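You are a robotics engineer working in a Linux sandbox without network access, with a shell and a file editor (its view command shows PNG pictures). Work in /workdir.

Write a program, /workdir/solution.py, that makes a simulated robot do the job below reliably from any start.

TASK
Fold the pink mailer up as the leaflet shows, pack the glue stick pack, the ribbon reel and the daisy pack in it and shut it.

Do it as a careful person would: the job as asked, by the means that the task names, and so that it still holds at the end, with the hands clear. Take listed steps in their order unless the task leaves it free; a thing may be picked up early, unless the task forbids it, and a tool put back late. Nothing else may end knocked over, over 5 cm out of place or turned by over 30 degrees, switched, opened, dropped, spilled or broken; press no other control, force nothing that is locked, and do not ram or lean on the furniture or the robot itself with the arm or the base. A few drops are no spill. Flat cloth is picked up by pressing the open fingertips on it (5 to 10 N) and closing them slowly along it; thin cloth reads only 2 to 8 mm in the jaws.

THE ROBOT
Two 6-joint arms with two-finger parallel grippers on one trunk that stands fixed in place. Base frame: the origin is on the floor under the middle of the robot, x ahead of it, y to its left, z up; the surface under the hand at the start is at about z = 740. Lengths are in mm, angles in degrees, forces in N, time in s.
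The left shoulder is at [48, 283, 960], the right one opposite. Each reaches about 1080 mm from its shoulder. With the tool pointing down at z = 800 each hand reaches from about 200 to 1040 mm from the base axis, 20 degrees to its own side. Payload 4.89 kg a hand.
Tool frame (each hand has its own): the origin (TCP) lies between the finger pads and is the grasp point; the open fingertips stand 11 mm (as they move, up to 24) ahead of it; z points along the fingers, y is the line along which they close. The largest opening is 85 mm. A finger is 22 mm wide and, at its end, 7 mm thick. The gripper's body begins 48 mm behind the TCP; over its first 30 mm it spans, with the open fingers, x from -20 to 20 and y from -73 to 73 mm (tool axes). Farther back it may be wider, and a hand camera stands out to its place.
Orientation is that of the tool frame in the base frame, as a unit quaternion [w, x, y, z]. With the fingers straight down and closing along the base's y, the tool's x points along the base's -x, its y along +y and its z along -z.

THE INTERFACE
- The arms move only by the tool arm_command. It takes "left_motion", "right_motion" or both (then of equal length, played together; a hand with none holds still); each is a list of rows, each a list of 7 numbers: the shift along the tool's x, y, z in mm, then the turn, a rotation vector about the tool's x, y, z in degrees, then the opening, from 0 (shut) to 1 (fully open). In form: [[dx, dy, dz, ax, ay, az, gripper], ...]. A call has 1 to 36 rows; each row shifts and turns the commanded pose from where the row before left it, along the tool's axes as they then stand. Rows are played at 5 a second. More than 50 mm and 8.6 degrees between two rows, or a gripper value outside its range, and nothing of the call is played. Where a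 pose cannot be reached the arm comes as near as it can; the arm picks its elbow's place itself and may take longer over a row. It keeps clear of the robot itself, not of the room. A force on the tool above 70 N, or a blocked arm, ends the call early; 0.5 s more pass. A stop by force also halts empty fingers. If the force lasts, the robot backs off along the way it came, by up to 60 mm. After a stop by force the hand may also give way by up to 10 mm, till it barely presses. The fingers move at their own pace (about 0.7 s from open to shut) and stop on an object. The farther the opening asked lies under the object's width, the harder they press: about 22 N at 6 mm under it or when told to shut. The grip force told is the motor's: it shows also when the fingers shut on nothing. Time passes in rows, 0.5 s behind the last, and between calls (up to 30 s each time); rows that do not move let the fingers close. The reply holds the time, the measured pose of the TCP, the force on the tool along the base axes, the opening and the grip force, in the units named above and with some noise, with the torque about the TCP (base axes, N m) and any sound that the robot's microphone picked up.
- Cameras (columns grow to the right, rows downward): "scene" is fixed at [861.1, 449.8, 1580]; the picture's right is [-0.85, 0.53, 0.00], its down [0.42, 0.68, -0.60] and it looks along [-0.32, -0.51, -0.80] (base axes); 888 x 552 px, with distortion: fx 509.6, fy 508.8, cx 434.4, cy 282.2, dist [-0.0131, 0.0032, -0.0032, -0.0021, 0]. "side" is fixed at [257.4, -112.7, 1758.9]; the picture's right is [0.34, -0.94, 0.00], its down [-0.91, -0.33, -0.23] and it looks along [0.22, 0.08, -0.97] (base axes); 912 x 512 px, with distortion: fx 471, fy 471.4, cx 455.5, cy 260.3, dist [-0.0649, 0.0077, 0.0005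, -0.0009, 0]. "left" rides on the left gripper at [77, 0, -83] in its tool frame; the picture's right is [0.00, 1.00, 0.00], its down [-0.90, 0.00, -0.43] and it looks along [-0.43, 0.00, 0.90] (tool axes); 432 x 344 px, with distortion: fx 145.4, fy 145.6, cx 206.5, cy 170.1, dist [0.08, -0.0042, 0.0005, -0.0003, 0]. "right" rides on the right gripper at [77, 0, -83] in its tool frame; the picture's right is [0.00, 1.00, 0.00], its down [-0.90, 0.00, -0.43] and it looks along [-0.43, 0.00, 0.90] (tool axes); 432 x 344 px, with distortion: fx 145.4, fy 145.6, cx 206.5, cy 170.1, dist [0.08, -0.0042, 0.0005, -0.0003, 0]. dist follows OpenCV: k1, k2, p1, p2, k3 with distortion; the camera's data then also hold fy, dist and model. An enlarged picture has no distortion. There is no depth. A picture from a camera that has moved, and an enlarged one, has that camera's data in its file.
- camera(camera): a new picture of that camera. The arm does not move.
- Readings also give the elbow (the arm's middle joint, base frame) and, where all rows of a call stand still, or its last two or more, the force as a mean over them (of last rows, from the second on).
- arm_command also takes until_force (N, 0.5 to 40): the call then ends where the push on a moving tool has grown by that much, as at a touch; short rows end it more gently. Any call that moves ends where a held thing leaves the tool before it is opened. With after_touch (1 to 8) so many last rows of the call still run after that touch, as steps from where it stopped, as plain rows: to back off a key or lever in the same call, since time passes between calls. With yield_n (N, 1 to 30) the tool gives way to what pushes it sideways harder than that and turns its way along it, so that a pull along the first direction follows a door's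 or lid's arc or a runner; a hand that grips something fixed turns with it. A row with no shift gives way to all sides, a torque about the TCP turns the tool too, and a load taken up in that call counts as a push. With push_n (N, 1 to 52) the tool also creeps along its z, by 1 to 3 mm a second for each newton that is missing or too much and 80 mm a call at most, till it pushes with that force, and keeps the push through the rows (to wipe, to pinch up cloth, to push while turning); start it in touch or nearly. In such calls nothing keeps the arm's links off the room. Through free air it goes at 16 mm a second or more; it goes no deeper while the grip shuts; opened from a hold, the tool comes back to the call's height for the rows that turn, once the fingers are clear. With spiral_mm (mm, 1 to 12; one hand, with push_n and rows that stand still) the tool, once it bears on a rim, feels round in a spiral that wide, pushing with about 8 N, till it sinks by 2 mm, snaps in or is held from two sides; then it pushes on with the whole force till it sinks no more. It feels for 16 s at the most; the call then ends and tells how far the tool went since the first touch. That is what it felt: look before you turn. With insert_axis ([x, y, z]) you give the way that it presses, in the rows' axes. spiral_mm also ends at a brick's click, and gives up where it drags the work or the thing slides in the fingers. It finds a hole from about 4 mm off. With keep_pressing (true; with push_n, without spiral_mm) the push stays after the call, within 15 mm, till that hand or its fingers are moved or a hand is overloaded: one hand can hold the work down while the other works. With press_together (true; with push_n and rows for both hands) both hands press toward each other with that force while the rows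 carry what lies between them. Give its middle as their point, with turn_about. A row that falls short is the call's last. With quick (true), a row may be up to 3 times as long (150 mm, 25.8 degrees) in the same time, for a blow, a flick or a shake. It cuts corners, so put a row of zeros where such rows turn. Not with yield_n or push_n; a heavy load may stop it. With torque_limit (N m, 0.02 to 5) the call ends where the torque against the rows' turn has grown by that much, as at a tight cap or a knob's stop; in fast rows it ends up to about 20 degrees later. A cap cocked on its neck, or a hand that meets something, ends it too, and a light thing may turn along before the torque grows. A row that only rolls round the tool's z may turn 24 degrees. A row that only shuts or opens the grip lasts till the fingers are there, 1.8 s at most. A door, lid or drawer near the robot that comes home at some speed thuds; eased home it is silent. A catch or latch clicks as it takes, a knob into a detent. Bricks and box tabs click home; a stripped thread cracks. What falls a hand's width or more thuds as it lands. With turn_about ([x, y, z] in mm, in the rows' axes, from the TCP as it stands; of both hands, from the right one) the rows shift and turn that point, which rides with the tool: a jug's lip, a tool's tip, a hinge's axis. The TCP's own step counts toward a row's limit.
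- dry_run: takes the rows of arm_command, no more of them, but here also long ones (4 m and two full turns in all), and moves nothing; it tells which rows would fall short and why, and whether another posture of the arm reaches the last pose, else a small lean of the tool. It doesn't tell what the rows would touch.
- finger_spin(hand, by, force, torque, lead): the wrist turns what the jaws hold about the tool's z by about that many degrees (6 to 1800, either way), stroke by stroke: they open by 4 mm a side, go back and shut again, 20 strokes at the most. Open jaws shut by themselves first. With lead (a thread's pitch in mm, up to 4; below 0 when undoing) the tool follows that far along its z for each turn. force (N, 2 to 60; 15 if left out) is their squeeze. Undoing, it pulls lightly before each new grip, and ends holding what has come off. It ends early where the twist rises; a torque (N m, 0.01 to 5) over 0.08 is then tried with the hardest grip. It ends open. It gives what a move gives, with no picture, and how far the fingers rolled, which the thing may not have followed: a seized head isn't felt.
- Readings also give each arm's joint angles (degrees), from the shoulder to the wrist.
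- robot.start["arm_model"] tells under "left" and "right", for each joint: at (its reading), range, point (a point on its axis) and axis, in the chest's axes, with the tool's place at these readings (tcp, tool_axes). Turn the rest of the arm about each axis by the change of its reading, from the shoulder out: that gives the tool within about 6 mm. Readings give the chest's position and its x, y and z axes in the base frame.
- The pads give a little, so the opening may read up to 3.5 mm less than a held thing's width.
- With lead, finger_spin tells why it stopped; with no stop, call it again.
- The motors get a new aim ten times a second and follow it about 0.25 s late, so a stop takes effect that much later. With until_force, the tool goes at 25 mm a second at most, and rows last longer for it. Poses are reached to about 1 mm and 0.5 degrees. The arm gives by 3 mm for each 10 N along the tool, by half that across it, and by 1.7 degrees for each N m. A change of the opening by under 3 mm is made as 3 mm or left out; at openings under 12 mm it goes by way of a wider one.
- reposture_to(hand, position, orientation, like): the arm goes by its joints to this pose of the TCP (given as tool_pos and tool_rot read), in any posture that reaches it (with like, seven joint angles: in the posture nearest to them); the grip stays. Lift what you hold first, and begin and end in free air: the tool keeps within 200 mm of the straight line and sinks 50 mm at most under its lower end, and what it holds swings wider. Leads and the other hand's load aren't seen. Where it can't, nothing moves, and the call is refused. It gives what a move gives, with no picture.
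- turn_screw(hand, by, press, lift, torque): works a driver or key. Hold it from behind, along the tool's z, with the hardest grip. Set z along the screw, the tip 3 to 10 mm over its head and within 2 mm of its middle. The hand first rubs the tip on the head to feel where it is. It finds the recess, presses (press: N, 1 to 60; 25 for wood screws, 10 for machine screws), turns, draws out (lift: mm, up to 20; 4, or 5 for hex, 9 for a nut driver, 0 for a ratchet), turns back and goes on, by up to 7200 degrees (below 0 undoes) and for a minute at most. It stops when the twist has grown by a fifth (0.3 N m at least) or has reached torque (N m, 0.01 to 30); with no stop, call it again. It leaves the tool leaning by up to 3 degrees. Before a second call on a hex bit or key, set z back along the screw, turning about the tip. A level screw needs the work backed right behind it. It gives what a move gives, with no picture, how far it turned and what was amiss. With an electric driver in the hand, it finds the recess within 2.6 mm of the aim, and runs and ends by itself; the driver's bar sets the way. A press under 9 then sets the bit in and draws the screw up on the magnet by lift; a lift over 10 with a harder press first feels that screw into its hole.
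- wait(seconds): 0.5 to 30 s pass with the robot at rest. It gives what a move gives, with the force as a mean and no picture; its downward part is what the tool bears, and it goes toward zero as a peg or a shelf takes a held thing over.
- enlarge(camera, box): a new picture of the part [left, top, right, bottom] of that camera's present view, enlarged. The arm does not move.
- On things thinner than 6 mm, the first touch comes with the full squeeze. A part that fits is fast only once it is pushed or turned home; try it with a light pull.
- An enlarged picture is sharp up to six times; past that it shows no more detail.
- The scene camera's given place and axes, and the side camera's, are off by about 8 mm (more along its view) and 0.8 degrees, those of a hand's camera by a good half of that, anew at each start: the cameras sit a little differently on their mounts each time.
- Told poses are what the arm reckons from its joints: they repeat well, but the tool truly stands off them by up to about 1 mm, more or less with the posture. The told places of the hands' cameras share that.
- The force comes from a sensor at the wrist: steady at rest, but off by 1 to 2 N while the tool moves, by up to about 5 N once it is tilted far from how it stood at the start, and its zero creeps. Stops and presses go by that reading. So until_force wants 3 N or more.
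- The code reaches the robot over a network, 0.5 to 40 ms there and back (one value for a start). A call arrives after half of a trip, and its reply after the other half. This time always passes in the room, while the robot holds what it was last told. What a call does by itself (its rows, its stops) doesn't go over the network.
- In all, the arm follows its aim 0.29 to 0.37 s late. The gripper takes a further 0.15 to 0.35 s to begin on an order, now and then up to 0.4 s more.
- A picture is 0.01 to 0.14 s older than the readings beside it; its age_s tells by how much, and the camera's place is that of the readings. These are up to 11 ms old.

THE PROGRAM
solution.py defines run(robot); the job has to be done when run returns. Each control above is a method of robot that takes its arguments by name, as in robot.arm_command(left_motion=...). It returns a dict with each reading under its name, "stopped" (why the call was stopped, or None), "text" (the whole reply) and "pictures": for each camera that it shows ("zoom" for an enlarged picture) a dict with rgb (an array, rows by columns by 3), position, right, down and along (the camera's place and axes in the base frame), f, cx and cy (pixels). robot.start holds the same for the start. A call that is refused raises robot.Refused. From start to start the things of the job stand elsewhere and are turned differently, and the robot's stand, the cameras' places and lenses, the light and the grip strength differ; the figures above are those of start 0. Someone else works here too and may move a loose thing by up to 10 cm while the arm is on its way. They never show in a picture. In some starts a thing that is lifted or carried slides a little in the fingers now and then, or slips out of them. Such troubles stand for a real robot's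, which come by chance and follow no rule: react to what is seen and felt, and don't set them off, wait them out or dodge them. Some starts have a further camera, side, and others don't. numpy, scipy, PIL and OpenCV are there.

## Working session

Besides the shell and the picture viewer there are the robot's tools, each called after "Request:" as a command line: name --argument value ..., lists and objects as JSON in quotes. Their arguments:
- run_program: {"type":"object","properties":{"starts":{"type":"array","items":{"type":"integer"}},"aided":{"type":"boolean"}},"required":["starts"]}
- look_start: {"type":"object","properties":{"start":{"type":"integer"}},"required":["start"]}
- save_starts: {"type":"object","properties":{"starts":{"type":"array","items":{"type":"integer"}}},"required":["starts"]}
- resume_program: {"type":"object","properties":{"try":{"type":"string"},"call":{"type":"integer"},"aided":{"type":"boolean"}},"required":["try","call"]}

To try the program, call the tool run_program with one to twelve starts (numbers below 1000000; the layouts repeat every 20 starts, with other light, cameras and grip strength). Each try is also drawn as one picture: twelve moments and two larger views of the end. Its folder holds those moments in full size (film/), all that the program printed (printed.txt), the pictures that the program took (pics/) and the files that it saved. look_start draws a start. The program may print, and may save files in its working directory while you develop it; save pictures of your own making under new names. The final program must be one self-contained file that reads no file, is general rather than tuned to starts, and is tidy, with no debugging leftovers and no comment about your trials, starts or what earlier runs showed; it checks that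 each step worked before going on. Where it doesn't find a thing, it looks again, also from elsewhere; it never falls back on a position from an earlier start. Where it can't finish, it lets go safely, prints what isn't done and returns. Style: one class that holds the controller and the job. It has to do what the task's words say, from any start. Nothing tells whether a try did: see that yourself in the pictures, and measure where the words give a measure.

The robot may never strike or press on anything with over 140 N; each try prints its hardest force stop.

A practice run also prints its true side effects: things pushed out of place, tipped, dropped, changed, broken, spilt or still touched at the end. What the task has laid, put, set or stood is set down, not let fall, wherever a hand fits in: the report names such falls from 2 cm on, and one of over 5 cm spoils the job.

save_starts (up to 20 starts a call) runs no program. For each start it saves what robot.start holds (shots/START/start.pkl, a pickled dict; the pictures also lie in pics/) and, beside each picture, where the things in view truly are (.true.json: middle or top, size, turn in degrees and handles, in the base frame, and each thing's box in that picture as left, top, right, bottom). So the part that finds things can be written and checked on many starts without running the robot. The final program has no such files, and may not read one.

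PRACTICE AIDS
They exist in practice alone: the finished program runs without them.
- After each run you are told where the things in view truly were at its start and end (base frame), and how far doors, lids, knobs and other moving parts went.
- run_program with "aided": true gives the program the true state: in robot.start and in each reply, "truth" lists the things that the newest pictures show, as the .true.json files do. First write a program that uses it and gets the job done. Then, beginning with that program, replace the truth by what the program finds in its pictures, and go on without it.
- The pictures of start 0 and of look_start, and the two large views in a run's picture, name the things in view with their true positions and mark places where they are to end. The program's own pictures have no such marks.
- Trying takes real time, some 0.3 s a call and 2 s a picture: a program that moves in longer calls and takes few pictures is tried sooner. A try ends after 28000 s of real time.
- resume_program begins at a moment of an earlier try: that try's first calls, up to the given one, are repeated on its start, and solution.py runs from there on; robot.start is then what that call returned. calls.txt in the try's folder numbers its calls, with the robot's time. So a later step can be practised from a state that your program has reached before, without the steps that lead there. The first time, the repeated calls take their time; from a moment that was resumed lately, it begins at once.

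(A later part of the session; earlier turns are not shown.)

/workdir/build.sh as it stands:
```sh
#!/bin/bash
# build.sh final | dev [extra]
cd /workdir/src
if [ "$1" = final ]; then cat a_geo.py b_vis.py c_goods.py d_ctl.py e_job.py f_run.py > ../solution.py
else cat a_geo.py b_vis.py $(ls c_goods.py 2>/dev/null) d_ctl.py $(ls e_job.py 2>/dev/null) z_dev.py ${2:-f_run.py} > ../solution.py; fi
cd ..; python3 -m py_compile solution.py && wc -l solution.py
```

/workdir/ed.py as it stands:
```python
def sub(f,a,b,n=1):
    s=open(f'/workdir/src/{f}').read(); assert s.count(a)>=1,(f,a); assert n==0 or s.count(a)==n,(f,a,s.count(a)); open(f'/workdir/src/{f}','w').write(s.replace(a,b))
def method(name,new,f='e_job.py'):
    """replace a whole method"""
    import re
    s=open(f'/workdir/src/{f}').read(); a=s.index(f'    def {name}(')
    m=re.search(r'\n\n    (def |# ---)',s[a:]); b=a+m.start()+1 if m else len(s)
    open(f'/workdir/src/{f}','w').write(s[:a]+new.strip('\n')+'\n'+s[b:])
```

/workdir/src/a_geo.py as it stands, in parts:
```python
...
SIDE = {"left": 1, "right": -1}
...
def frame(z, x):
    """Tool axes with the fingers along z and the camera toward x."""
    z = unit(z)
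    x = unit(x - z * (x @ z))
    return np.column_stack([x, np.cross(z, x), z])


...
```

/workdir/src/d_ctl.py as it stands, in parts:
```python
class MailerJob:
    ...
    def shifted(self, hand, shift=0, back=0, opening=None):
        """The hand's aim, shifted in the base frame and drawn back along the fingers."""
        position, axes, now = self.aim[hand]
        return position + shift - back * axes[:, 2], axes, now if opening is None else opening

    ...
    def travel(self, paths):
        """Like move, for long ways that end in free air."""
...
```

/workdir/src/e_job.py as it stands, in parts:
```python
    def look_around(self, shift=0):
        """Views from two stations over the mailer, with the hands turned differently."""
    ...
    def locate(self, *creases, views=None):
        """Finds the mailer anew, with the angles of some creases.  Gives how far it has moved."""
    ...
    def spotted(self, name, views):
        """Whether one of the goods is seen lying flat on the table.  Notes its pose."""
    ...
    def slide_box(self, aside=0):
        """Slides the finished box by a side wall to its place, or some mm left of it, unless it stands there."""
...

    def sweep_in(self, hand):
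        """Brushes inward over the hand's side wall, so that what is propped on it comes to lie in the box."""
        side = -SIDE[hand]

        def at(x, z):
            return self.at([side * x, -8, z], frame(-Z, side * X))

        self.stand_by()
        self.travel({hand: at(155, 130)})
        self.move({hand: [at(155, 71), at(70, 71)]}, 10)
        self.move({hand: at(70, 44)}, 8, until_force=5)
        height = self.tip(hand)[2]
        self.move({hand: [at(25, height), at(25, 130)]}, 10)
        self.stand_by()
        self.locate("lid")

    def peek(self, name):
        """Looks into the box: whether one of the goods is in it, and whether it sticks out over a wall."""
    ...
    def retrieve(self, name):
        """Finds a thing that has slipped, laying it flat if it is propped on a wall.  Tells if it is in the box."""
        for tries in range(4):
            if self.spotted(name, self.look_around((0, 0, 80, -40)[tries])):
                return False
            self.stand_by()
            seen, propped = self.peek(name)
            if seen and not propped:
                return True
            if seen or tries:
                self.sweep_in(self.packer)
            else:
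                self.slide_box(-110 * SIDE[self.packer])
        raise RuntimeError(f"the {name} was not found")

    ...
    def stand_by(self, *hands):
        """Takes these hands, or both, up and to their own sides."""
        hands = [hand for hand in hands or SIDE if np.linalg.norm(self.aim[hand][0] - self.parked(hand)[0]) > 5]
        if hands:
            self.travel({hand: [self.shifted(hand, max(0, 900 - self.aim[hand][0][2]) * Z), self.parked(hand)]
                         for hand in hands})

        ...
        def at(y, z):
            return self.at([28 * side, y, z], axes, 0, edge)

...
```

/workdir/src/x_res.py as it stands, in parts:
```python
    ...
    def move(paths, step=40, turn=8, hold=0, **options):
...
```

Request:
resume_program --try "049_start220" --call 179 --aided true

```text
start 220: the program crashed; ended at 1127 s after 474 calls; force stops 0; side effects: glue stick pack was let fall 4 cm into its place; picture: runs/054_start220/film.png
truly, at the start (base frame, mm): pink mailer middle [522.0, 48.0, 741.0], turned -111.0 degrees; glue stick pack middle [681.0, 317.0, 748.0], turned -34.0 degrees; pink mailer inside top [526.0, 47.0, 743.0], turned -111.0 degrees; ribbon reel middle [593.0, -387.0, 749.0], turned 111.0 degrees; daisy pack middle [443.0, -308.0, 749.0], turned 139.0 degrees; pink mailer left wall top middle [582.0, 202.0, 741.0], turned to 0.0 degrees (shut 90.0, open 0.0); pink mailer left outer wall middle [569.0, 169.0, 741.0], turned to -0.0 degrees (shut 90.0, open 0.0); pink mailer left inner wall middle [594.0, 234.0, 741.0], turned to 0.0 degrees (shut 90.0, open 0.0); pink mailer left front ear middle [485.0, 191.0, 741.0], turned to -0.0 degrees (shut 90.0, open 0.0); pink mailer left back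 ear middle [646.0, 129.0, 741.0], turned to 0.0 degrees (shut 90.0, open 0.0); pink mailer front wall middle [440.0, 80.0, 741.0], turned to 0.0 degrees (shut 90.0, open 0.0); pink mailer back wall middle [604.0, 16.0, 741.0], turned to -0.0 degrees (shut 90.0, open 0.0); pink mailer left lid wing middle [725.0, 88.0, 741.0], turned to 0.0 degrees (shut 90.0, open 0.0); pink mailer right lid wing middle [645.0, -118.0, 741.0], turned to 0.0 degrees (shut 90.0, open 0.0); pink mailer lid middle [685.0, -15.0, 741.0], turned to -0.0 degrees (shut 90.0, open 0.0); pink mailer right back ear middle [559.0, -95.0, 741.0], turned to 0.0 degrees (shut 90.0, open 0.0)
truly, at the end (base frame, mm): pink mailer middle [601.0, 109.0, 741.0], turned -90.0 degrees; glue stick pack middle [591.0, 144.0, 751.0], turned -90.0 degrees; pink mailer inside top [605.0, 109.0, 743.0], turned -90.0 degrees; ribbon reel middle [593.0, -115.0, 766.0], turned -180.0 degrees; daisy pack middle [443.0, -308.0, 749.0], turned 139.0 degrees; pink mailer left wall top middle [601.0, 204.0, 804.0], turned to 90.8 degrees (shut 90.0, open 0.0); pink mailer left lid wing middle [681.0, 220.0, 854.0], turned to -4.4 degrees (shut 90.0, open 0.0); pink mailer left outer wall middle [601.0, 208.0, 773.0], turned to 89.6 degrees (shut 90.0, open 0.0); pink mailer left inner wall middle [601.0, 201.0, 773.0], turned to 88.6 degrees (shut 90.0, open 0.0); pink mailer front wall middle [544.0, 109.0, 773.0], turned to 89.5 degrees (shut 90.0, open 0.0); pink mailer tuck flap middle [687.0, 110.0, 929.0], turned to 55.0 degrees (shut 90.0, open 0.0); pink mailer lid middle [680.0, 110.0, 855.0], turned to -23.2 degrees (shut 90.0, open 0.0); pink mailer back wall middle [658.0, 109.0, 773.0], turned to 89.6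 degrees (shut 90.0, open 0.0); pink mailer right wall top middle [601.0, 14.0, 805.0], turned to 86.4 degrees (shut 90.0, open 0.0)
truly, parts that move: pink mailer left wall top turns from 90 (shut) to 0 (open) degrees: 0 at the start, 0 to 91.9 on the way, 90.8 at the end; pink mailer left outer wall turns from 90 (shut) to 0 (open) degrees: -0 at the start, -0 to 89.6 on the way, 89.6 at the end; pink mailer left inner wall turns from 90 (shut) to 0 (open) degrees: 0 at the start, 0 to 88.6 on the way, 88.6 at the end; pink mailer left front ear turns from 90 (shut) to 0 (open) degrees: -0 at the start, -0 to 89.5 on the way, 89.5 at the end; pink mailer left back ear turns from 90 (shut) to 0 (open) degrees: 0 at the start, 0 to 89.5 on the way, 89.5 at the end; pink mailer front wall turns from 90 (shut) to 0 (open) degrees: 0 at the start, 0 to 89.5 on the way, 89.5 at the end; pink mailer back wall turns from 90 (shut) to 0 (open) degrees: -0 at the start, -0 to 89.6 on the way, 89.6 at the end; pink mailer left lid wing turns from 90 (shut) to 0 (open) degrees: 0 at the start, -4.4 to 0 on the way, -4.4 at the end
DROP 100 g[-117.   -9.   51.]y0t65 r[452.  -0.   9.]y-158t0 d[ 306. -147.    9.]y-131t0
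Trouble: emulated slip
DROP 45 g[-47.  -8.  40.]y0t36 r[454. -10.   9.]y-158t0 d[ 307. -157.    9.]y-131t0
Trouble: emulated slip
DROP 112 g[-38.  -8.  11.]y0t0 r[113.  -8.  26.]y-90t90 d[ 308. -157.    9.]y-131t0
Trouble: emulated slip
Trouble: the ribbon reel was not found
Trouble: the ribbon reel was not found
Trouble: the ribbon reel was not found
Traceback (most recent call last):
  File "solution.py", line 1529, in run
    for name in GOODS: j.attempt(lambda: j.pack(name), "lid")
                       ~~~~~~~~~^^^^^^^^^^^^^^^^^^^^^^^^^^^^^
  File "solution.py", line 1398, in attempt
    raise RuntimeError("too many attempts failed")
RuntimeError: too many attempts failed
```

```bash
cd /workdir; python3 - <<'E'
exec(open('/workdir/ed.py').read())
method('sweep_in','''
    def sweep(self, *places):
        """Brushes through places (x, z) on the packer's side, to lay flat what stands or leans there."""
        hand, side = self.packer, -SIDE[self.packer]
        path = [self.at([side * x, -8, z], frame(-Z, side * X)) for x, z in ((places[0][0], 130), *places)]
        self.travel({hand: path[0]})
        self.move({hand: path[1:]}, 10, until_force=8)
        self.move({hand: self.shifted(hand, 90 * Z)})
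        self.stand_by()
        self.locate("lid")
''')
sub('e_job.py','''            if seen or tries:
                self.sweep_in(self.packer)
            else:
                self.slide_box(-110 * SIDE[self.packer])
''','''            if seen or tries % 2:
                self.sweep((155, 71), (70, 71), (70, 44), (25, 44))
            else:
                self.slide_box(-110 * SIDE[self.packer])
                self.sweep((145, 42), (290, 42))
''')
E
python3 mkres.py 049_start220 179 "$(sed 's/PLAN/[("g",58),("r",112),("r",100),("r",25),("d",115),("d",98),("d",80)]/' expslip.txt; echo 'j.attempt(j.shut, "lid", "flap", "left wing", "right wing"); print("SHUT", j.goods_state())')"
```

```text
1526 solution.py
```

Request:
resume_program --try "049_start220" --call 179 --aided true

```text
start 220: the program ran to its end; ended at 1308 s after 645 calls; force stops 0; side effects: kit ribbon was dropped, not set down; glue stick pack was let fall 3 cm into its place; ribbon reel was let fall 7 cm into its place; picture: runs/055_start220/film.png
truly, at the start (base frame, mm): pink mailer middle [522.0, 48.0, 741.0], turned -111.0 degrees; glue stick pack middle [681.0, 317.0, 748.0], turned -34.0 degrees; pink mailer inside top [526.0, 47.0, 743.0], turned -111.0 degrees; ribbon reel middle [593.0, -387.0, 749.0], turned 111.0 degrees; daisy pack middle [443.0, -308.0, 749.0], turned 139.0 degrees; pink mailer left wall top middle [582.0, 202.0, 741.0], turned to 0.0 degrees (shut 90.0, open 0.0); pink mailer left outer wall middle [569.0, 169.0, 741.0], turned to -0.0 degrees (shut 90.0, open 0.0); pink mailer left inner wall middle [594.0, 234.0, 741.0], turned to 0.0 degrees (shut 90.0, open 0.0); pink mailer left front ear middle [485.0, 191.0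, 741.0], turned to -0.0 degrees (shut 90.0, open 0.0); pink mailer left back ear middle [646.0, 129.0, 741.0], turned to 0.0 degrees (shut 90.0, open 0.0); pink mailer front wall middle [440.0, 80.0, 741.0], turned to 0.0 degrees (shut 90.0, open 0.0); pink mailer back wall middle [604.0, 16.0, 741.0], turned to -0.0 degrees (shut 90.0, open 0.0); pink mailer left lid wing middle [725.0, 88.0, 741.0], turned to 0.0 degrees (shut 90.0, open 0.0); pink mailer right lid wing middle [645.0, -118.0, 741.0], turned to 0.0 degrees (shut 90.0, open 0.0); pink mailer lid middle [685.0, -15.0, 741.0], turned to -0.0 degrees (shut 90.0, open 0.0); pink mailer right back ear middle [559.0, -95.0, 741.0], turned to 0.0 degrees (shut 90.0, open 0.0)
truly, at the end (base frame, mm): pink mailer right wall top middle [595.0, -95.0, 805.0], turned to 86.4 degrees (shut 90.0, open 0.0); pink mailer left wall top middle [599.0, 95.0, 805.0], turned to 85.0 degrees (shut 90.0, open 0.0); pink mailer right outer wall middle [595.0, -98.0, 773.0], turned to 89.6 degrees (shut 90.0, open 0.0); pink mailer left outer wall middle [599.0, 99.0, 773.0], turned to 89.6 degrees (shut 90.0, open 0.0); pink mailer right inner wall middle [595.0, -91.0, 774.0], turned to 92.9 degrees (shut 90.0, open 0.0); pink mailer right lid wing middle [596.0, -87.0, 779.0], turned to 89.0 degrees (shut 90.0, open 0.0); pink mailer left inner wall middle [599.0, 91.0, 774.0], turned to 94.3 degrees (shut 90.0, open 0.0); pink mailer left lid wing middle [600.0, 87.0, 779.0], turned to 89.0 degrees (shut 90.0, open 0.0)
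truly, parts that move: pink mailer left wall top turns from 90 (shut) to 0 (open) degrees: 0 at the start, 0 to 91.9 on the way, 85 at the end; pink mailer left outer wall turns from 90 (shut) to 0 (open) degrees: -0 at the start, -0 to 89.9 on the way, 89.6 at the end; pink mailer left inner wall turns from 90 (shut) to 0 (open) degrees: 0 at the start, 0 to 95.2 on the way, 94.3 at the end; pink mailer left front ear turns from 90 (shut) to 0 (open) degrees: -0 at the start, -0 to 89.5 on the way, 89.5 at the end; pink mailer left back ear turns from 90 (shut) to 0 (open) degrees: 0 at the start, 0 to 89.5 on the way, 89.5 at the end; pink mailer front wall turns from 90 (shut) to 0 (open) degrees: 0 at the start, 0 to 89.7 on the way, 89.3 at the end; pink mailer back wall turns from 90 (shut) to 0 (open) degrees: -0 at the start, -0 to 91.2 on the way, 91 at the end; pink mailer left lid wing turns from 90 (shut) to 0 (open) degrees: 0 at the start, -4.4 to 94 on the way, 89 at the end
DROP 58 g[-65.  -2.  47.]y0t47 r[452.  -0.   9.]y-158t0 d[ 306. -147.    9.]y-131t0
Trouble: emulated slip
Trouble: the glue stick pack was not found
DROP 112 g[-18.  -2.  11.]y2t0 r[159.  -7.   9.]y-23t180 d[ 308. -155.    9.]y-130t0
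Trouble: emulated slip
DROP 100 g[-17.  -2.  11.]y1t0 r[168.  -9.   9.]y-136t0 d[ 307. -154.    9.]y-131t0
Trouble: emulated slip
DROP 25 g[-18.  -2.  11.]y1t0 r[52. -8. 22.]y-152t23 d[ 307. -154.    9.]y-131t0
Trouble: emulated slip
DROP 115 g[-18.  -2.  11.]y1t0 r[52. -9. 22.]y-152t23 d[126.  -9.   9.]y-180t0
Trouble: emulated slip
DROP 98 g[-18.  -3.  11.]y2t0 r[52. -8. 21.]y-152t23 d[152. -15.   9.]y-7t180
Trouble: emulated slip
DROP 80 g[-18.  -3.  11.]y1t0 r[53. -8. 21.]y-152t22 d[154.  -6.   9.]y-180t0
Trouble: emulated slip
PACKED g[-18.  -3.  11.]y1t0 r[53. -8. 21.]y-152t22 d[-32.   0.  28.]y179t0
SHUT g[-20.  -7.  11.]y1t0 r[ 56. -13.  20.]y-151t19 d[-33.  -4.  28.]y180t0
```

```bash
cd /workdir; grep -E "PEEK|PRINT|SIGHT.*False|sweep:|LOC.*FAIL|\*" runs/055_start220/log.txt | awk '!/LOC sweep/' | cut -c1-170 | head -60
```

```text
PRINT DROP 58 g[-65.  -2.  47.]y0t47 r[452.  -0.   9.]y-158t0 d[ 306. -147.    9.]y-131t0
PRINT Trouble: emulated slip
PRINT Trouble: the glue stick pack was not found
  PEEK glue stick pack (np.True_, np.True_) 5104 [-71.6   6.8] g[-63.  -3.  46.]y0t46 r[344. -11.   9.]y-158t0 d[ 198. -158.    9.]y-131t0
[121] sweep:817 |l -155,-7,131 box -1,1,1,0d
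[122] sweep:818 |l -25,-9,43 box -1,1,1,0d
[123] sweep:819 |l -25,-9,133 box -1,1,1,0d
  PEEK glue stick pack (np.True_, np.False_) 4120 [-13.6  -2.2] g[-17.  -2.  11.]y1t0 r[344.  -9.   9.]y-158t0 d[ 198. -155.    9.]y-131t0
  SIGHT ribbon reel False [ 590.  -452.5    0. ] ([589.0, -455.0, 749.0], 112.0)
PRINT DROP 112 g[-18.  -2.  11.]y2t0 r[159.  -7.   9.]y-23t180 d[ 308. -155.    9.]y-130t0
PRINT Trouble: emulated slip
     * {'stopped in row 4 (right hand)': "the force on the tool changed by as much as was asked; the commanded pose now lies on the row's line, as far along as the tool g
PRINT DROP 100 g[-17.  -2.  11.]y1t0 r[168.  -9.   9.]y-136t0 d[ 307. -154.    9.]y-131t0
PRINT Trouble: emulated slip
     * {'stopped in row 4 (right hand)': "the force on the tool changed by as much as was asked; the commanded pose now lies on the row's line, as far along as the tool g
PRINT DROP 25 g[-18.  -2.  11.]y1t0 r[52. -8. 22.]y-152t23 d[ 307. -154.    9.]y-131t0
PRINT Trouble: emulated slip
  PEEK ribbon reel (np.True_, np.False_) 1824 [52.1 -8.1] g[-17.  -3.  11.]y1t0 r[ 53. -10.  22.]y-152t23 d[ 308. -155.    9.]y-131t0
PRINT DROP 115 g[-18.  -2.  11.]y1t0 r[52. -9. 22.]y-152t23 d[126.  -9.   9.]y-180t0
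PRINT Trouble: emulated slip
     * {'stopped in row 4 (right hand)': "the force on the tool changed by as much as was asked; the commanded pose now lies on the row's line, as far along as the tool g
PRINT DROP 98 g[-18.  -3.  11.]y2t0 r[52. -8. 21.]y-152t23 d[152. -15.   9.]y-7t180
PRINT Trouble: emulated slip
     * {'stopped in row 4 (right hand)': "the force on the tool changed by as much as was asked; the commanded pose now lies on the row's line, as far along as the tool g
PRINT DROP 80 g[-18.  -3.  11.]y1t0 r[53. -8. 21.]y-152t22 d[154.  -6.   9.]y-180t0
PRINT Trouble: emulated slip
     * {'stopped in row 4 (right hand)': "the force on the tool changed by as much as was asked; the commanded pose now lies on the row's line, as far along as the tool g
     * {'stopped in row 4 (right hand)': "the force on the tool changed by as much as was asked; the commanded pose now lies on the row's line, as far along as the tool g
  PEEK daisy pack (np.True_, np.False_) 5352 [-6.4  0.2] g[-18.  -3.  11.]y1t0 r[53. -8. 21.]y-152t22 d[-32.   0.  28.]y179t0
PRINT PACKED g[-18.  -3.  11.]y1t0 r[53. -8. 21.]y-152t22 d[-32.   0.  28.]y179t0
     * {'stopped in row 7 (left hand)': 'the held thing left the tool'}
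     * {'stopped in row 11 (left hand)': "the force on the tool changed by as much as was asked; the commanded pose now lies on the row's line, as far along as the tool g
PRINT SHUT g[-20.  -7.  11.]y1t0 r[ 56. -13.  20.]y-151t19 d[-33.  -4.  28.]y180t0
```

```bash
cd /workdir; python3 - <<'E'
exec(open('/workdir/ed.py').read())
method('retrieve','''
    def retrieve(self, name):
        """Finds a thing that has slipped, laying it flat if it stands or leans.  Tells if it is in the box."""
        for tries, shift in enumerate((0, 0, 80, -40)):
            seen, propped = self.peek(name)
            if not (seen and propped) and self.spotted(name, self.look_around(shift)):
                return False
            if seen and not propped:
                return True
            self.stand_by()
            if seen or tries % 2:
                self.sweep((155, 71), (70, 71), (70, 44), (25, 44))
            else:
                self.slide_box(-110 * SIDE[self.packer])
                self.sweep((145, 42), (290, 42))
        raise RuntimeError(f"the {name} was not found")
''')
E
./build.sh dev
```

```text
1501 solution.py
```

Request:
run_program --starts '[221,231,222,229,234,235,236,237,238,239,226,251]' --aided true

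```text
start 221: the program ran to its end; ended at 330 s after 164 calls; force stops 0; side effects: none; picture: runs/056_start221/film.png
truly, at the start (base frame, mm): pink mailer middle [524.0, 143.0, 741.0], turned -74.0 degrees; glue stick pack middle [508.0, 498.0, 748.0], turned -107.0 degrees; pink mailer inside top [527.0, 145.0, 743.0], turned -74.0 degrees; ribbon reel middle [530.0, -367.0, 749.0], turned 21.0 degrees; daisy pack middle [440.0, -73.0, 749.0], turned -39.0 degrees; pink mailer right inner wall middle [579.0, -48.0, 741.0], turned to 0.0 degrees (shut 90.0, open 0.0); pink mailer right wall top middle [569.0, -15.0, 741.0], turned to 0.0 degrees (shut 90.0, open 0.0); pink mailer left inner wall middle [468.0, 335.0, 741.0], turned to 0.0 degrees (shut 90.0, open 0.0); pink mailer left back ear middle [574.0, 283.0, 741.0], turned to 0.0 degrees (shut 90.0, open 0.0); pink mailer left wall top middle [478.0, 302.0, 741.0], turned to 0.0 degrees (shut 90.0, open 0.0); pink mailer right front ear middle [474.0, 4.0, 741.0], turned to -0.0 degrees (shut 90.0, open 0.0); pink mailer right outer wall middle [560.0, 19.0, 741.0], turned to -0.0 degrees (shut 90.0, open 0.0); pink mailer left lid wing middle [661.0, 298.0, 741.0], turned to 0.0 degrees (shut 90.0, open 0.0); pink mailer left outer wall middle [488.0, 268.0, 741.0], turned to -0.0 degrees (shut 90.0, open 0.0); pink mailer right back ear middle [640.0, 52.0, 741.0], turned to 0.0 degrees (shut 90.0, open 0.0); pink mailer left front ear middle [407.0, 235.0, 741.0], turned to -0.0 degrees (shut 90.0, open 0.0)
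truly, at the end (base frame, mm): pink mailer middle [474.0, 274.0, 741.0], turned -98.0 degrees; glue stick pack middle [508.0, 498.0, 748.0], turned -107.0 degrees; pink mailer inside top [478.0, 274.0, 743.0], turned -98.0 degrees; ribbon reel middle [483.0, -365.0, 749.0], turned 22.0 degrees; daisy pack middle [695.0, -336.0, 749.0], turned -42.0 degrees; pink mailer tuck flap middle [560.0, 262.0, 940.0], turned to -1.1 degrees (shut 90.0, open 0.0); pink mailer left lid wing middle [562.0, 373.0, 859.0], turned to 0.1 degrees (shut 90.0, open 0.0); pink mailer left inner wall middle [489.0, 382.0, 810.0], turned to 57.0 degrees (shut 90.0, open 0.0); pink mailer lid middle [547.0, 264.0, 858.0], turned to -0.7 degrees (shut 90.0, open 0.0); pink mailer left wall top middle [493.0, 410.0, 794.0], turned to 47.1 degrees (shut 90.0, open 0.0); pink mailer left front ear middle [432.0, 380.0, 780.0], turned to 80.0 degrees (shut 90.0, open 0.0); pink mailer left back ear middle [523.0, 364.0, 775.0], turned to 88.5 degrees (shut 90.0, open 0.0); pink mailer left outer wall middle [490.0, 391.0, 766.0], turned to 51.2 degrees (shut 90.0, open 0.0); pink mailer front wall middle [399.0, 285.0, 766.0], turned to 51.6 degrees (shut 90.0, open 0.0); pink mailer back wall middle [534.0, 266.0, 773.0], turned to 82.1 degrees (shut 90.0, open 0.0); pink mailer right lid wing middle [532.0, 155.0, 859.0], turned to 0.1 degrees (shut 90.0, open 0.0)
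truly, parts that move: pink mailer right inner wall turns from 90 (shut) to 0 (open) degrees: 0 at the start, -1 to 0.1 on the way, 0.1 at the end; pink mailer right wall top turns from 90 (shut) to 0 (open) degrees: 0 at the start, -1.2 to 0 on the way, -0.1 at the end; pink mailer left inner wall turns from 90 (shut) to 0 (open) degrees: 0 at the start, 0 to 111.3 on the way, 57 at the end; pink mailer left back ear turns from 90 (shut) to 0 (open) degrees: 0 at the start, -55.4 to 160.6 on the way, 88.5 at the end; pink mailer left wall top turns from 90 (shut) to 0 (open) degrees: 0 at the start, 0 to 98.2 on the way, 47.1 at the end; pink mailer right front ear turns from 90 (shut) to 0 (open) degrees: -0 at the start, -0.3 to -0 on the way, -0.3 at the end; pink mailer right outer wall turns from 90 (shut) to 0 (open) degrees: -0 at the start, -3.7 to 1.5 on the way, 0.1 at the end; pink mailer left lid wing turns from 90 (shut) to 0 (open) degrees: 0 at the start, 0 to 0.1 on the way, 0.1 at the end
Trouble: the left wall is not between the fingers
Trouble: the mailer does not look as it should
Trouble: the mailer does not look as it should
Stopped: too many attempts failed. Not done: the first side wall, the second side wall, the walls' tops, the tuck flap, packing the glue stick pack, packing the ribbon reel, packing the daisy pack, shutting the lid.

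start 231: the program ran to its end; ended at 653 s after 370 calls; force stops 0; side effects: none; picture: runs/056_start231/film.png
truly, at the start (base frame, mm): pink mailer middle [476.0, -42.0, 741.0], turned -75.0 degrees; glue stick pack middle [611.0, 252.0, 748.0], turned -122.0 degrees; pink mailer inside top [480.0, -41.0, 743.0], turned -75.0 degrees; ribbon reel middle [659.0, -212.0, 749.0], turned 132.0 degrees; daisy pack middle [559.0, -357.0, 749.0], turned 24.0 degrees; pink mailer left lid wing middle [616.0, 110.0, 741.0], turned to 0.0 degrees (shut 90.0, open 0.0); pink mailer left back ear middle [528.0, 96.0, 741.0], turned to 0.0 degrees (shut 90.0, open 0.0); pink mailer lid middle [644.0, 3.0, 741.0], turned to -0.0 degrees (shut 90.0, open 0.0); pink mailer right inner wall middle [528.0, -235.0, 741.0], turned to 0.0 degrees (shut 90.0, open 0.0); pink mailer back wall middle [561.0, -19.0, 741.0], turned to -0.0 degrees (shut 90.0, open 0.0); pink mailer tuck flap middle [724.0, 25.0, 741.0], turned to -0.0 degrees (shut 90.0, open 0.0); pink mailer right wall top middle [519.0, -202.0, 741.0], turned to 0.0 degrees (shut 90.0, open 0.0); pink mailer left outer wall middle [442.0, 83.0, 741.0], turned to -0.0 degrees (shut 90.0, open 0.0); pink mailer left wall top middle [433.0, 117.0, 741.0], turned to 0.0 degrees (shut 90.0, open 0.0); pink mailer left inner wall middle [424.0, 150.0, 741.0], turned to 0.0 degrees (shut 90.0, open 0.0); pink mailer right outer wall middle [510.0, -168.0, 741.0], turned to -0.0 degrees (shut 90.0, open 0.0)
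truly, at the end (base frame, mm): pink mailer right wall top middle [594.0, -97.0, 805.0], turned to 88.0 degrees (shut 90.0, open 0.0); pink mailer left wall top middle [596.0, 94.0, 805.0], turned to 87.6 degrees (shut 90.0, open 0.0); pink mailer right outer wall middle [594.0, -100.0, 773.0], turned to 89.6 degrees (shut 90.0, open 0.0); pink mailer left outer wall middle [596.0, 97.0, 773.0], turned to 89.6 degrees (shut 90.0, open 0.0); pink mailer right inner wall middle [594.0, -93.0, 774.0], turned to 91.4 degrees (shut 90.0, open 0.0); pink mailer right lid wing middle [595.0, -89.0, 779.0], turned to 89.0 degrees (shut 90.0, open 0.0); pink mailer left inner wall middle [596.0, 90.0, 774.0], turned to 91.8 degrees (shut 90.0, open 0.0)
truly, parts that move: pink mailer left lid wing turns from 90 (shut) to 0 (open) degrees: 0 at the start, 0 to 96.5 on the way, 89 at the end; pink mailer left back ear turns from 90 (shut) to 0 (open) degrees: 0 at the start, -57.8 to 158.2 on the way, 89.5 at the end; pink mailer lid turns from 90 (shut) to 0 (open) degrees: -0 at the start, -50.3 to 91.2 on the way, 91.2 at the end; pink mailer right inner wall turns from 90 (shut) to 0 (open) degrees: 0 at the start, 0 to 109.2 on the way, 91.4 at the end; pink mailer back wall turns from 90 (shut) to 0 (open) degrees: -0 at the start, -0.2 to 155.8 on the way, 91.2 at the end; pink mailer tuck flap turns from 90 (shut) to 0 (open) degrees: -0 at the start, -2.3 to 124.1 on the way, 88.4 at the end; pink mailer right wall top turns from 90 (shut) to 0 (open) degrees: 0 at the start, 0 to 99.3 on the way, 88 at the end; pink mailer left outer wall turns from 90 (shut) to 0 (open) degrees: -0 at the start, -0 to 90.5 on the way, 89.6 at the end
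Trouble: the daisy pack slipped from the fingers
The mailer is folded, packed and shut.

start 222: the program ran to its end; ended at 592 s after 309 calls; force stops 0; side effects: none; picture: runs/056_start222/film.png
truly, at the start (base frame, mm): pink mailer middle [546.0, 34.0, 741.0], turned -175.0 degrees; glue stick pack middle [509.0, 313.0, 748.0], turned 180.0 degrees; pink mailer inside top [546.0, 30.0, 743.0], turned -175.0 degrees; ribbon reel middle [421.0, -427.0, 749.0], turned 80.0 degrees; daisy pack middle [619.0, -376.0, 749.0], turned 85.0 degrees; pink mailer left front ear middle [657.0, 131.0, 741.0], turned to -0.0 degrees (shut 90.0, open 0.0); pink mailer left outer wall middle [675.0, 46.0, 741.0], turned to -0.0 degrees (shut 90.0, open 0.0); pink mailer left wall top middle [710.0, 49.0, 741.0], turned to 0.0 degrees (shut 90.0, open 0.0); pink mailer front wall middle [538.0, 121.0, 741.0], turned to 0.0 degrees (shut 90.0, open 0.0); pink mailer left inner wall middle [744.0, 52.0, 741.0], turned to 0.0 degrees (shut 90.0, open 0.0); pink mailer tuck flap middle [570.0, -222.0, 741.0], turned to -0.0 degrees (shut 90.0, open 0.0); pink mailer left back ear middle [673.0, -41.0, 741.0], turned to 0.0 degrees (shut 90.0, open 0.0); pink mailer lid middle [562.0, -140.0, 741.0], turned to -0.0 degrees (shut 90.0, open 0.0); pink mailer back wall middle [554.0, -54.0, 741.0], turned to -0.0 degrees (shut 90.0, open 0.0); pink mailer right lid wing middle [452.0, -150.0, 741.0], turned to 0.0 degrees (shut 90.0, open 0.0); leaflet middle [899.0, -50.0, 873.0], turned -90.0 degrees
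truly, at the end (base frame, mm): pink mailer right wall top middle [593.0, -96.0, 805.0], turned to 87.3 degrees (shut 90.0, open 0.0); pink mailer left wall top middle [596.0, 95.0, 805.0], turned to 88.1 degrees (shut 90.0, open 0.0); pink mailer right outer wall middle [593.0, -99.0, 773.0], turned to 89.6 degrees (shut 90.0, open 0.0); pink mailer left outer wall middle [596.0, 98.0, 773.0], turned to 89.6 degrees (shut 90.0, open 0.0); pink mailer right inner wall middle [593.0, -92.0, 774.0], turned to 92.1 degrees (shut 90.0, open 0.0); pink mailer right lid wing middle [594.0, -88.0, 779.0], turned to 89.0 degrees (shut 90.0, open 0.0); pink mailer left inner wall middle [596.0, 91.0, 774.0], turned to 91.2 degrees (shut 90.0, open 0.0); pink mailer left lid wing middle [597.0, 87.0, 779.0], turned to 89.0 degrees (shut 90.0, open 0.0)
truly, parts that move: pink mailer left front ear turns from 90 (shut) to 0 (open) degrees: -0 at the start, -0 to 164.2 on the way, 89.5 at the end; pink mailer left outer wall turns from 90 (shut) to 0 (open) degrees: -0 at the start, -0 to 90.4 on the way, 89.6 at the end; pink mailer left wall top turns from 90 (shut) to 0 (open) degrees: 0 at the start, 0 to 99.6 on the way, 88.1 at the end; pink mailer front wall turns from 90 (shut) to 0 (open) degrees: 0 at the start, 0 to 90.3 on the way, 89.3 at the end; pink mailer left inner wall turns from 90 (shut) to 0 (open) degrees: 0 at the start, 0 to 107.9 on the way, 91.2 at the end; pink mailer tuck flap turns from 90 (shut) to 0 (open) degrees: -0 at the start, -2.1 to 125.8 on the way, 88.3 at the end; pink mailer left back ear turns from 90 (shut) to 0 (open) degrees: 0 at the start, -56.4 to 158.7 on the way, 89.5 at the end; pink mailer lid turns from 90 (shut) to 0 (open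) degrees: -0 at the start, -50.8 to 91.3 on the way, 91.3 at the end
Trouble: the right wall is not between the fingers
The mailer is folded, packed and shut.

start 229: the program ran to its end; ended at 552 s after 293 calls; force stops 0; side effects: none; picture: runs/056_start229/film.png
truly, at the start (base frame, mm): pink mailer middle [716.0, 30.0, 741.0], turned 99.0 degrees; glue stick pack middle [545.0, 285.0, 748.0], turned -11.0 degrees; pink mailer inside top [712.0, 30.0, 743.0], turned 99.0 degrees; ribbon reel middle [520.0, -181.0, 749.0], turned 65.0 degrees; daisy pack middle [711.0, -318.0, 749.0], turned -34.0 degrees; pink mailer right inner wall middle [685.0, 227.0, 741.0], turned to 0.0 degrees (shut 90.0, open 0.0); pink mailer right wall top middle [690.0, 193.0, 741.0], turned to 0.0 degrees (shut 90.0, open 0.0); pink mailer right back ear middle [612.0, 135.0, 741.0], turned to 0.0 degrees (shut 90.0, open 0.0); pink mailer left lid wing middle [561.0, -106.0, 741.0], turned to 0.0 degrees (shut 90.0, open 0.0); pink mailer right outer wall middle [696.0, 159.0, 741.0], turned to -0.0 degrees (shut 90.0, open 0.0); pink mailer left back ear middle [650.0, -102.0, 741.0], turned to 0.0 degrees (shut 90.0, open 0.0); pink mailer right lid wing middle [526.0, 112.0, 741.0], turned to 0.0 degrees (shut 90.0, open 0.0); pink mailer right front ear middle [783.0, 163.0, 741.0], turned to -0.0 degrees (shut 90.0, open 0.0); pink mailer left inner wall middle [748.0, -166.0, 741.0], turned to 0.0 degrees (shut 90.0, open 0.0); pink mailer left wall top middle [742.0, -132.0, 741.0], turned to 0.0 degrees (shut 90.0, open 0.0); pink mailer back wall middle [629.0, 17.0, 741.0], turned to -0.0 degrees (shut 90.0, open 0.0)
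truly, at the end (base frame, mm): pink mailer left wall top middle [593.0, 97.0, 805.0], turned to 86.9 degrees (shut 90.0, open 0.0); pink mailer right wall top middle [595.0, -94.0, 805.0], turned to 86.3 degrees (shut 90.0, open 0.0); pink mailer left outer wall middle [593.0, 100.0, 773.0], turned to 89.6 degrees (shut 90.0, open 0.0); pink mailer right outer wall middle [595.0, -97.0, 773.0], turned to 89.6 degrees (shut 90.0, open 0.0); pink mailer left inner wall middle [593.0, 93.0, 774.0], turned to 92.5 degrees (shut 90.0, open 0.0); pink mailer left lid wing middle [594.0, 89.0, 779.0], turned to 89.0 degrees (shut 90.0, open 0.0); pink mailer right inner wall middle [595.0, -90.0, 774.0], turned to 93.1 degrees (shut 90.0, open 0.0); pink mailer right lid wing middle [595.0, -86.0, 779.0], turned to 89.0 degrees (shut 90.0, open 0.0)
truly, parts that move: pink mailer right inner wall turns from 90 (shut) to 0 (open) degrees: 0 at the start, 0 to 109.4 on the way, 93.1 at the end; pink mailer right wall top turns from 90 (shut) to 0 (open) degrees: 0 at the start, 0 to 99 on the way, 86.3 at the end; pink mailer right back ear turns from 90 (shut) to 0 (open) degrees: 0 at the start, -59 to 156.4 on the way, 89.5 at the end; pink mailer left lid wing turns from 90 (shut) to 0 (open) degrees: 0 at the start, -8.2 to 94.2 on the way, 89 at the end; pink mailer right outer wall turns from 90 (shut) to 0 (open) degrees: -0 at the start, -2 to 90.5 on the way, 89.6 at the end; pink mailer left back ear turns from 90 (shut) to 0 (open) degrees: 0 at the start, -59 to 166.4 on the way, 89.5 at the end; pink mailer right lid wing turns from 90 (shut) to 0 (open) degrees: 0 at the start, 0 to 97.7 on the way, 89 at the end; pink mailer right front ear turns from 90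 (shut) to 0 (open) degrees: -0 at the start, -0 to 165 on the way, 89.5 at the end
The mailer is folded, packed and shut.

start 234: the program ran to its end; ended at 544 s after 279 calls; force stops 0; side effects: none; picture: runs/056_start234/film.png
truly, at the start (base frame, mm): pink mailer middle [551.0, -69.0, 741.0], turned -92.0 degrees; glue stick pack middle [592.0, 287.0, 748.0], turned 16.0 degrees; pink mailer inside top [555.0, -69.0, 743.0], turned -92.0 degrees; ribbon reel middle [499.0, -401.0, 749.0], turned 79.0 degrees; daisy pack middle [617.0, -387.0, 749.0], turned 105.0 degrees; pink mailer left inner wall middle [560.0, 130.0, 741.0], turned to 0.0 degrees (shut 90.0, open 0.0); pink mailer left wall top middle [558.0, 96.0, 741.0], turned to 0.0 degrees (shut 90.0, open 0.0); pink mailer left outer wall middle [557.0, 61.0, 741.0], turned to -0.0 degrees (shut 90.0, open 0.0); pink mailer left back ear middle [643.0, 48.0, 741.0], turned to 0.0 degrees (shut 90.0, open 0.0); pink mailer left front ear middle [470.0, 55.0, 741.0], turned to -0.0 degrees (shut 90.0, open 0.0); pink mailer left lid wing middle [731.0, 34.0, 741.0], turned to 0.0 degrees (shut 90.0, open 0.0); pink mailer back wall middle [640.0, -72.0, 741.0], turned to -0.0 degrees (shut 90.0, open 0.0); pink mailer front wall middle [464.0, -65.0, 741.0], turned to 0.0 degrees (shut 90.0, open 0.0); pink mailer lid middle [726.0, -76.0, 741.0], turned to -0.0 degrees (shut 90.0, open 0.0); pink mailer right inner wall middle [543.0, -268.0, 741.0], turned to 0.0 degrees (shut 90.0, open 0.0); pink mailer tuck flap middle [808.0, -79.0, 741.0], turned to -0.0 degrees (shut 90.0, open 0.0)
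truly, at the end (base frame, mm): pink mailer right wall top middle [591.0, -98.0, 805.0], turned to 87.6 degrees (shut 90.0, open 0.0); pink mailer left wall top middle [591.0, 92.0, 805.0], turned to 87.5 degrees (shut 90.0, open 0.0); pink mailer right outer wall middle [591.0, -102.0, 773.0], turned to 89.6 degrees (shut 90.0, open 0.0); pink mailer right inner wall middle [591.0, -94.0, 774.0], turned to 91.8 degrees (shut 90.0, open 0.0); pink mailer left outer wall middle [591.0, 96.0, 773.0], turned to 89.6 degrees (shut 90.0, open 0.0); pink mailer right lid wing middle [592.0, -90.0, 779.0], turned to 89.0 degrees (shut 90.0, open 0.0); pink mailer left inner wall middle [591.0, 88.0, 774.0], turned to 91.9 degrees (shut 90.0, open 0.0); pink mailer left lid wing middle [592.0, 84.0, 779.0], turned to 89.0 degrees (shut 90.0, open 0.0); pink mailer front wall middle [534.0, -3.0, 773.0], turned to 89.2 degrees (shut 90.0, open 0.0); pink mailer lid middle [591.0, -3.0, 802.0], turned to 91.2 degrees (shut 90.0, open 0.0); pink mailer tuck flap middle [537.0, -3.0, 772.0], turned to 88.4 degrees (shut 90.0, open 0.0)
truly, parts that move: pink mailer left inner wall turns from 90 (shut) to 0 (open) degrees: 0 at the start, 0 to 108.9 on the way, 91.9 at the end; pink mailer left wall top turns from 90 (shut) to 0 (open) degrees: 0 at the start, 0 to 99.4 on the way, 87.5 at the end; pink mailer left outer wall turns from 90 (shut) to 0 (open) degrees: -0 at the start, -0 to 90.4 on the way, 89.6 at the end; pink mailer left back ear turns from 90 (shut) to 0 (open) degrees: 0 at the start, -57.3 to 161.1 on the way, 89.5 at the end; pink mailer left front ear turns from 90 (shut) to 0 (open) degrees: -0 at the start, -0 to 160 on the way, 89.5 at the end; pink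 mailer left lid wing turns from 90 (shut) to 0 (open) degrees: 0 at the start, -3.7 to 95.1 on the way, 89 at the end; pink mailer back wall turns from 90 (shut) to 0 (open) degrees: -0 at the start, -0.2 to 155.7 on the way, 91.2 at the end; pink mailer front wall turns from 90 (shut) to 0 (open) degrees: 0 at the start, 0 to 89.5 on the way, 89.2 at the end
The mailer is folded, packed and shut.

start 235: the program ran to its end; ended at 537 s after 280 calls; force stops 0; side effects: none; picture: runs/056_start235/film.png
truly, at the start (base frame, mm): pink mailer middle [609.0, -27.0, 741.0], turned 121.0 degrees; glue stick pack middle [594.0, 276.0, 748.0], turned 127.0 degrees; pink mailer inside top [605.0, -29.0, 743.0], turned 121.0 degrees; ribbon reel middle [604.0, -444.0, 749.0], turned 118.0 degrees; daisy pack middle [651.0, -302.0, 749.0], turned 98.0 degrees; pink mailer right wall top middle [524.0, 115.0, 741.0], turned to 0.0 degrees (shut 90.0, open 0.0); pink mailer right inner wall middle [507.0, 144.0, 741.0], turned to 0.0 degrees (shut 90.0, open 0.0); pink mailer right outer wall middle [542.0, 85.0, 741.0], turned to -0.0 degrees (shut 90.0, open 0.0); pink mailer right front ear middle [622.0, 121.0, 741.0], turned to -0.0 degrees (shut 90.0, open 0.0); pink mailer right back ear middle [473.0, 32.0, 741.0], turned to 0.0 degrees (shut 90.0, open 0.0); pink mailer left inner wall middle [711.0, -198.0, 741.0], turned to 0.0 degrees (shut 90.0, open 0.0); pink mailer left wall top middle [693.0, -168.0, 741.0], turned to 0.0 degrees (shut 90.0, open 0.0); pink mailer left back ear middle [596.0, -174.0, 741.0], turned to 0.0 degrees (shut 90.0, open 0.0); pink mailer front wall middle [684.0, 18.0, 741.0], turned to 0.0 degrees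 (shut 90.0, open 0.0); pink mailer left outer wall middle [676.0, -138.0, 741.0], turned to -0.0 degrees (shut 90.0, open 0.0); pink mailer left lid wing middle [515.0, -211.0, 741.0], turned to 0.0 degrees (shut 90.0, open 0.0)
truly, at the end (base frame, mm): pink mailer right wall top middle [594.0, -95.0, 805.0], turned to 85.3 degrees (shut 90.0, open 0.0); pink mailer left wall top middle [596.0, 96.0, 805.0], turned to 87.6 degrees (shut 90.0, open 0.0); pink mailer right outer wall middle [594.0, -98.0, 773.0], turned to 89.6 degrees (shut 90.0, open 0.0); pink mailer left outer wall middle [596.0, 99.0, 773.0], turned to 89.6 degrees (shut 90.0, open 0.0); pink mailer right inner wall middle [594.0, -91.0, 774.0], turned to 94.0 degrees (shut 90.0, open 0.0); pink mailer left inner wall middle [596.0, 92.0, 774.0], turned to 91.7 degrees (shut 90.0, open 0.0); pink mailer right lid wing middle [595.0, -87.0, 779.0], turned to 89.0 degrees (shut 90.0, open 0.0)
truly, parts that move: pink mailer right wall top turns from 90 (shut) to 0 (open) degrees: 0 at the start, 0 to 98.1 on the way, 85.3 at the end; pink mailer right inner wall turns from 90 (shut) to 0 (open) degrees: 0 at the start, 0 to 109.6 on the way, 94 at the end; pink mailer right outer wall turns from 90 (shut) to 0 (open) degrees: -0 at the start, -0.2 to 90.5 on the way, 89.6 at the end; pink mailer right front ear turns from 90 (shut) to 0 (open) degrees: -0 at the start, -0 to 164.4 on the way, 89.5 at the end; pink mailer right back ear turns from 90 (shut) to 0 (open) degrees: 0 at the start, -56 to 160.1 on the way, 89.5 at the end; pink mailer left inner wall turns from 90 (shut) to 0 (open) degrees: 0 at the start, 0 to 109.6 on the way, 91.7 at the end; pink mailer left wall top turns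 from 90 (shut) to 0 (open) degrees: 0 at the start, 0 to 99.5 on the way, 87.6 at the end; pink mailer left back ear turns from 90 (shut) to 0 (open) degrees: 0 at the start, -56 to 160.5 on the way, 89.5 at the end
The mailer is folded, packed and shut.

start 236: the program ran to its end; ended at 329 s after 156 calls; force stops 0; side effects: none; picture: runs/056_start236/film.png
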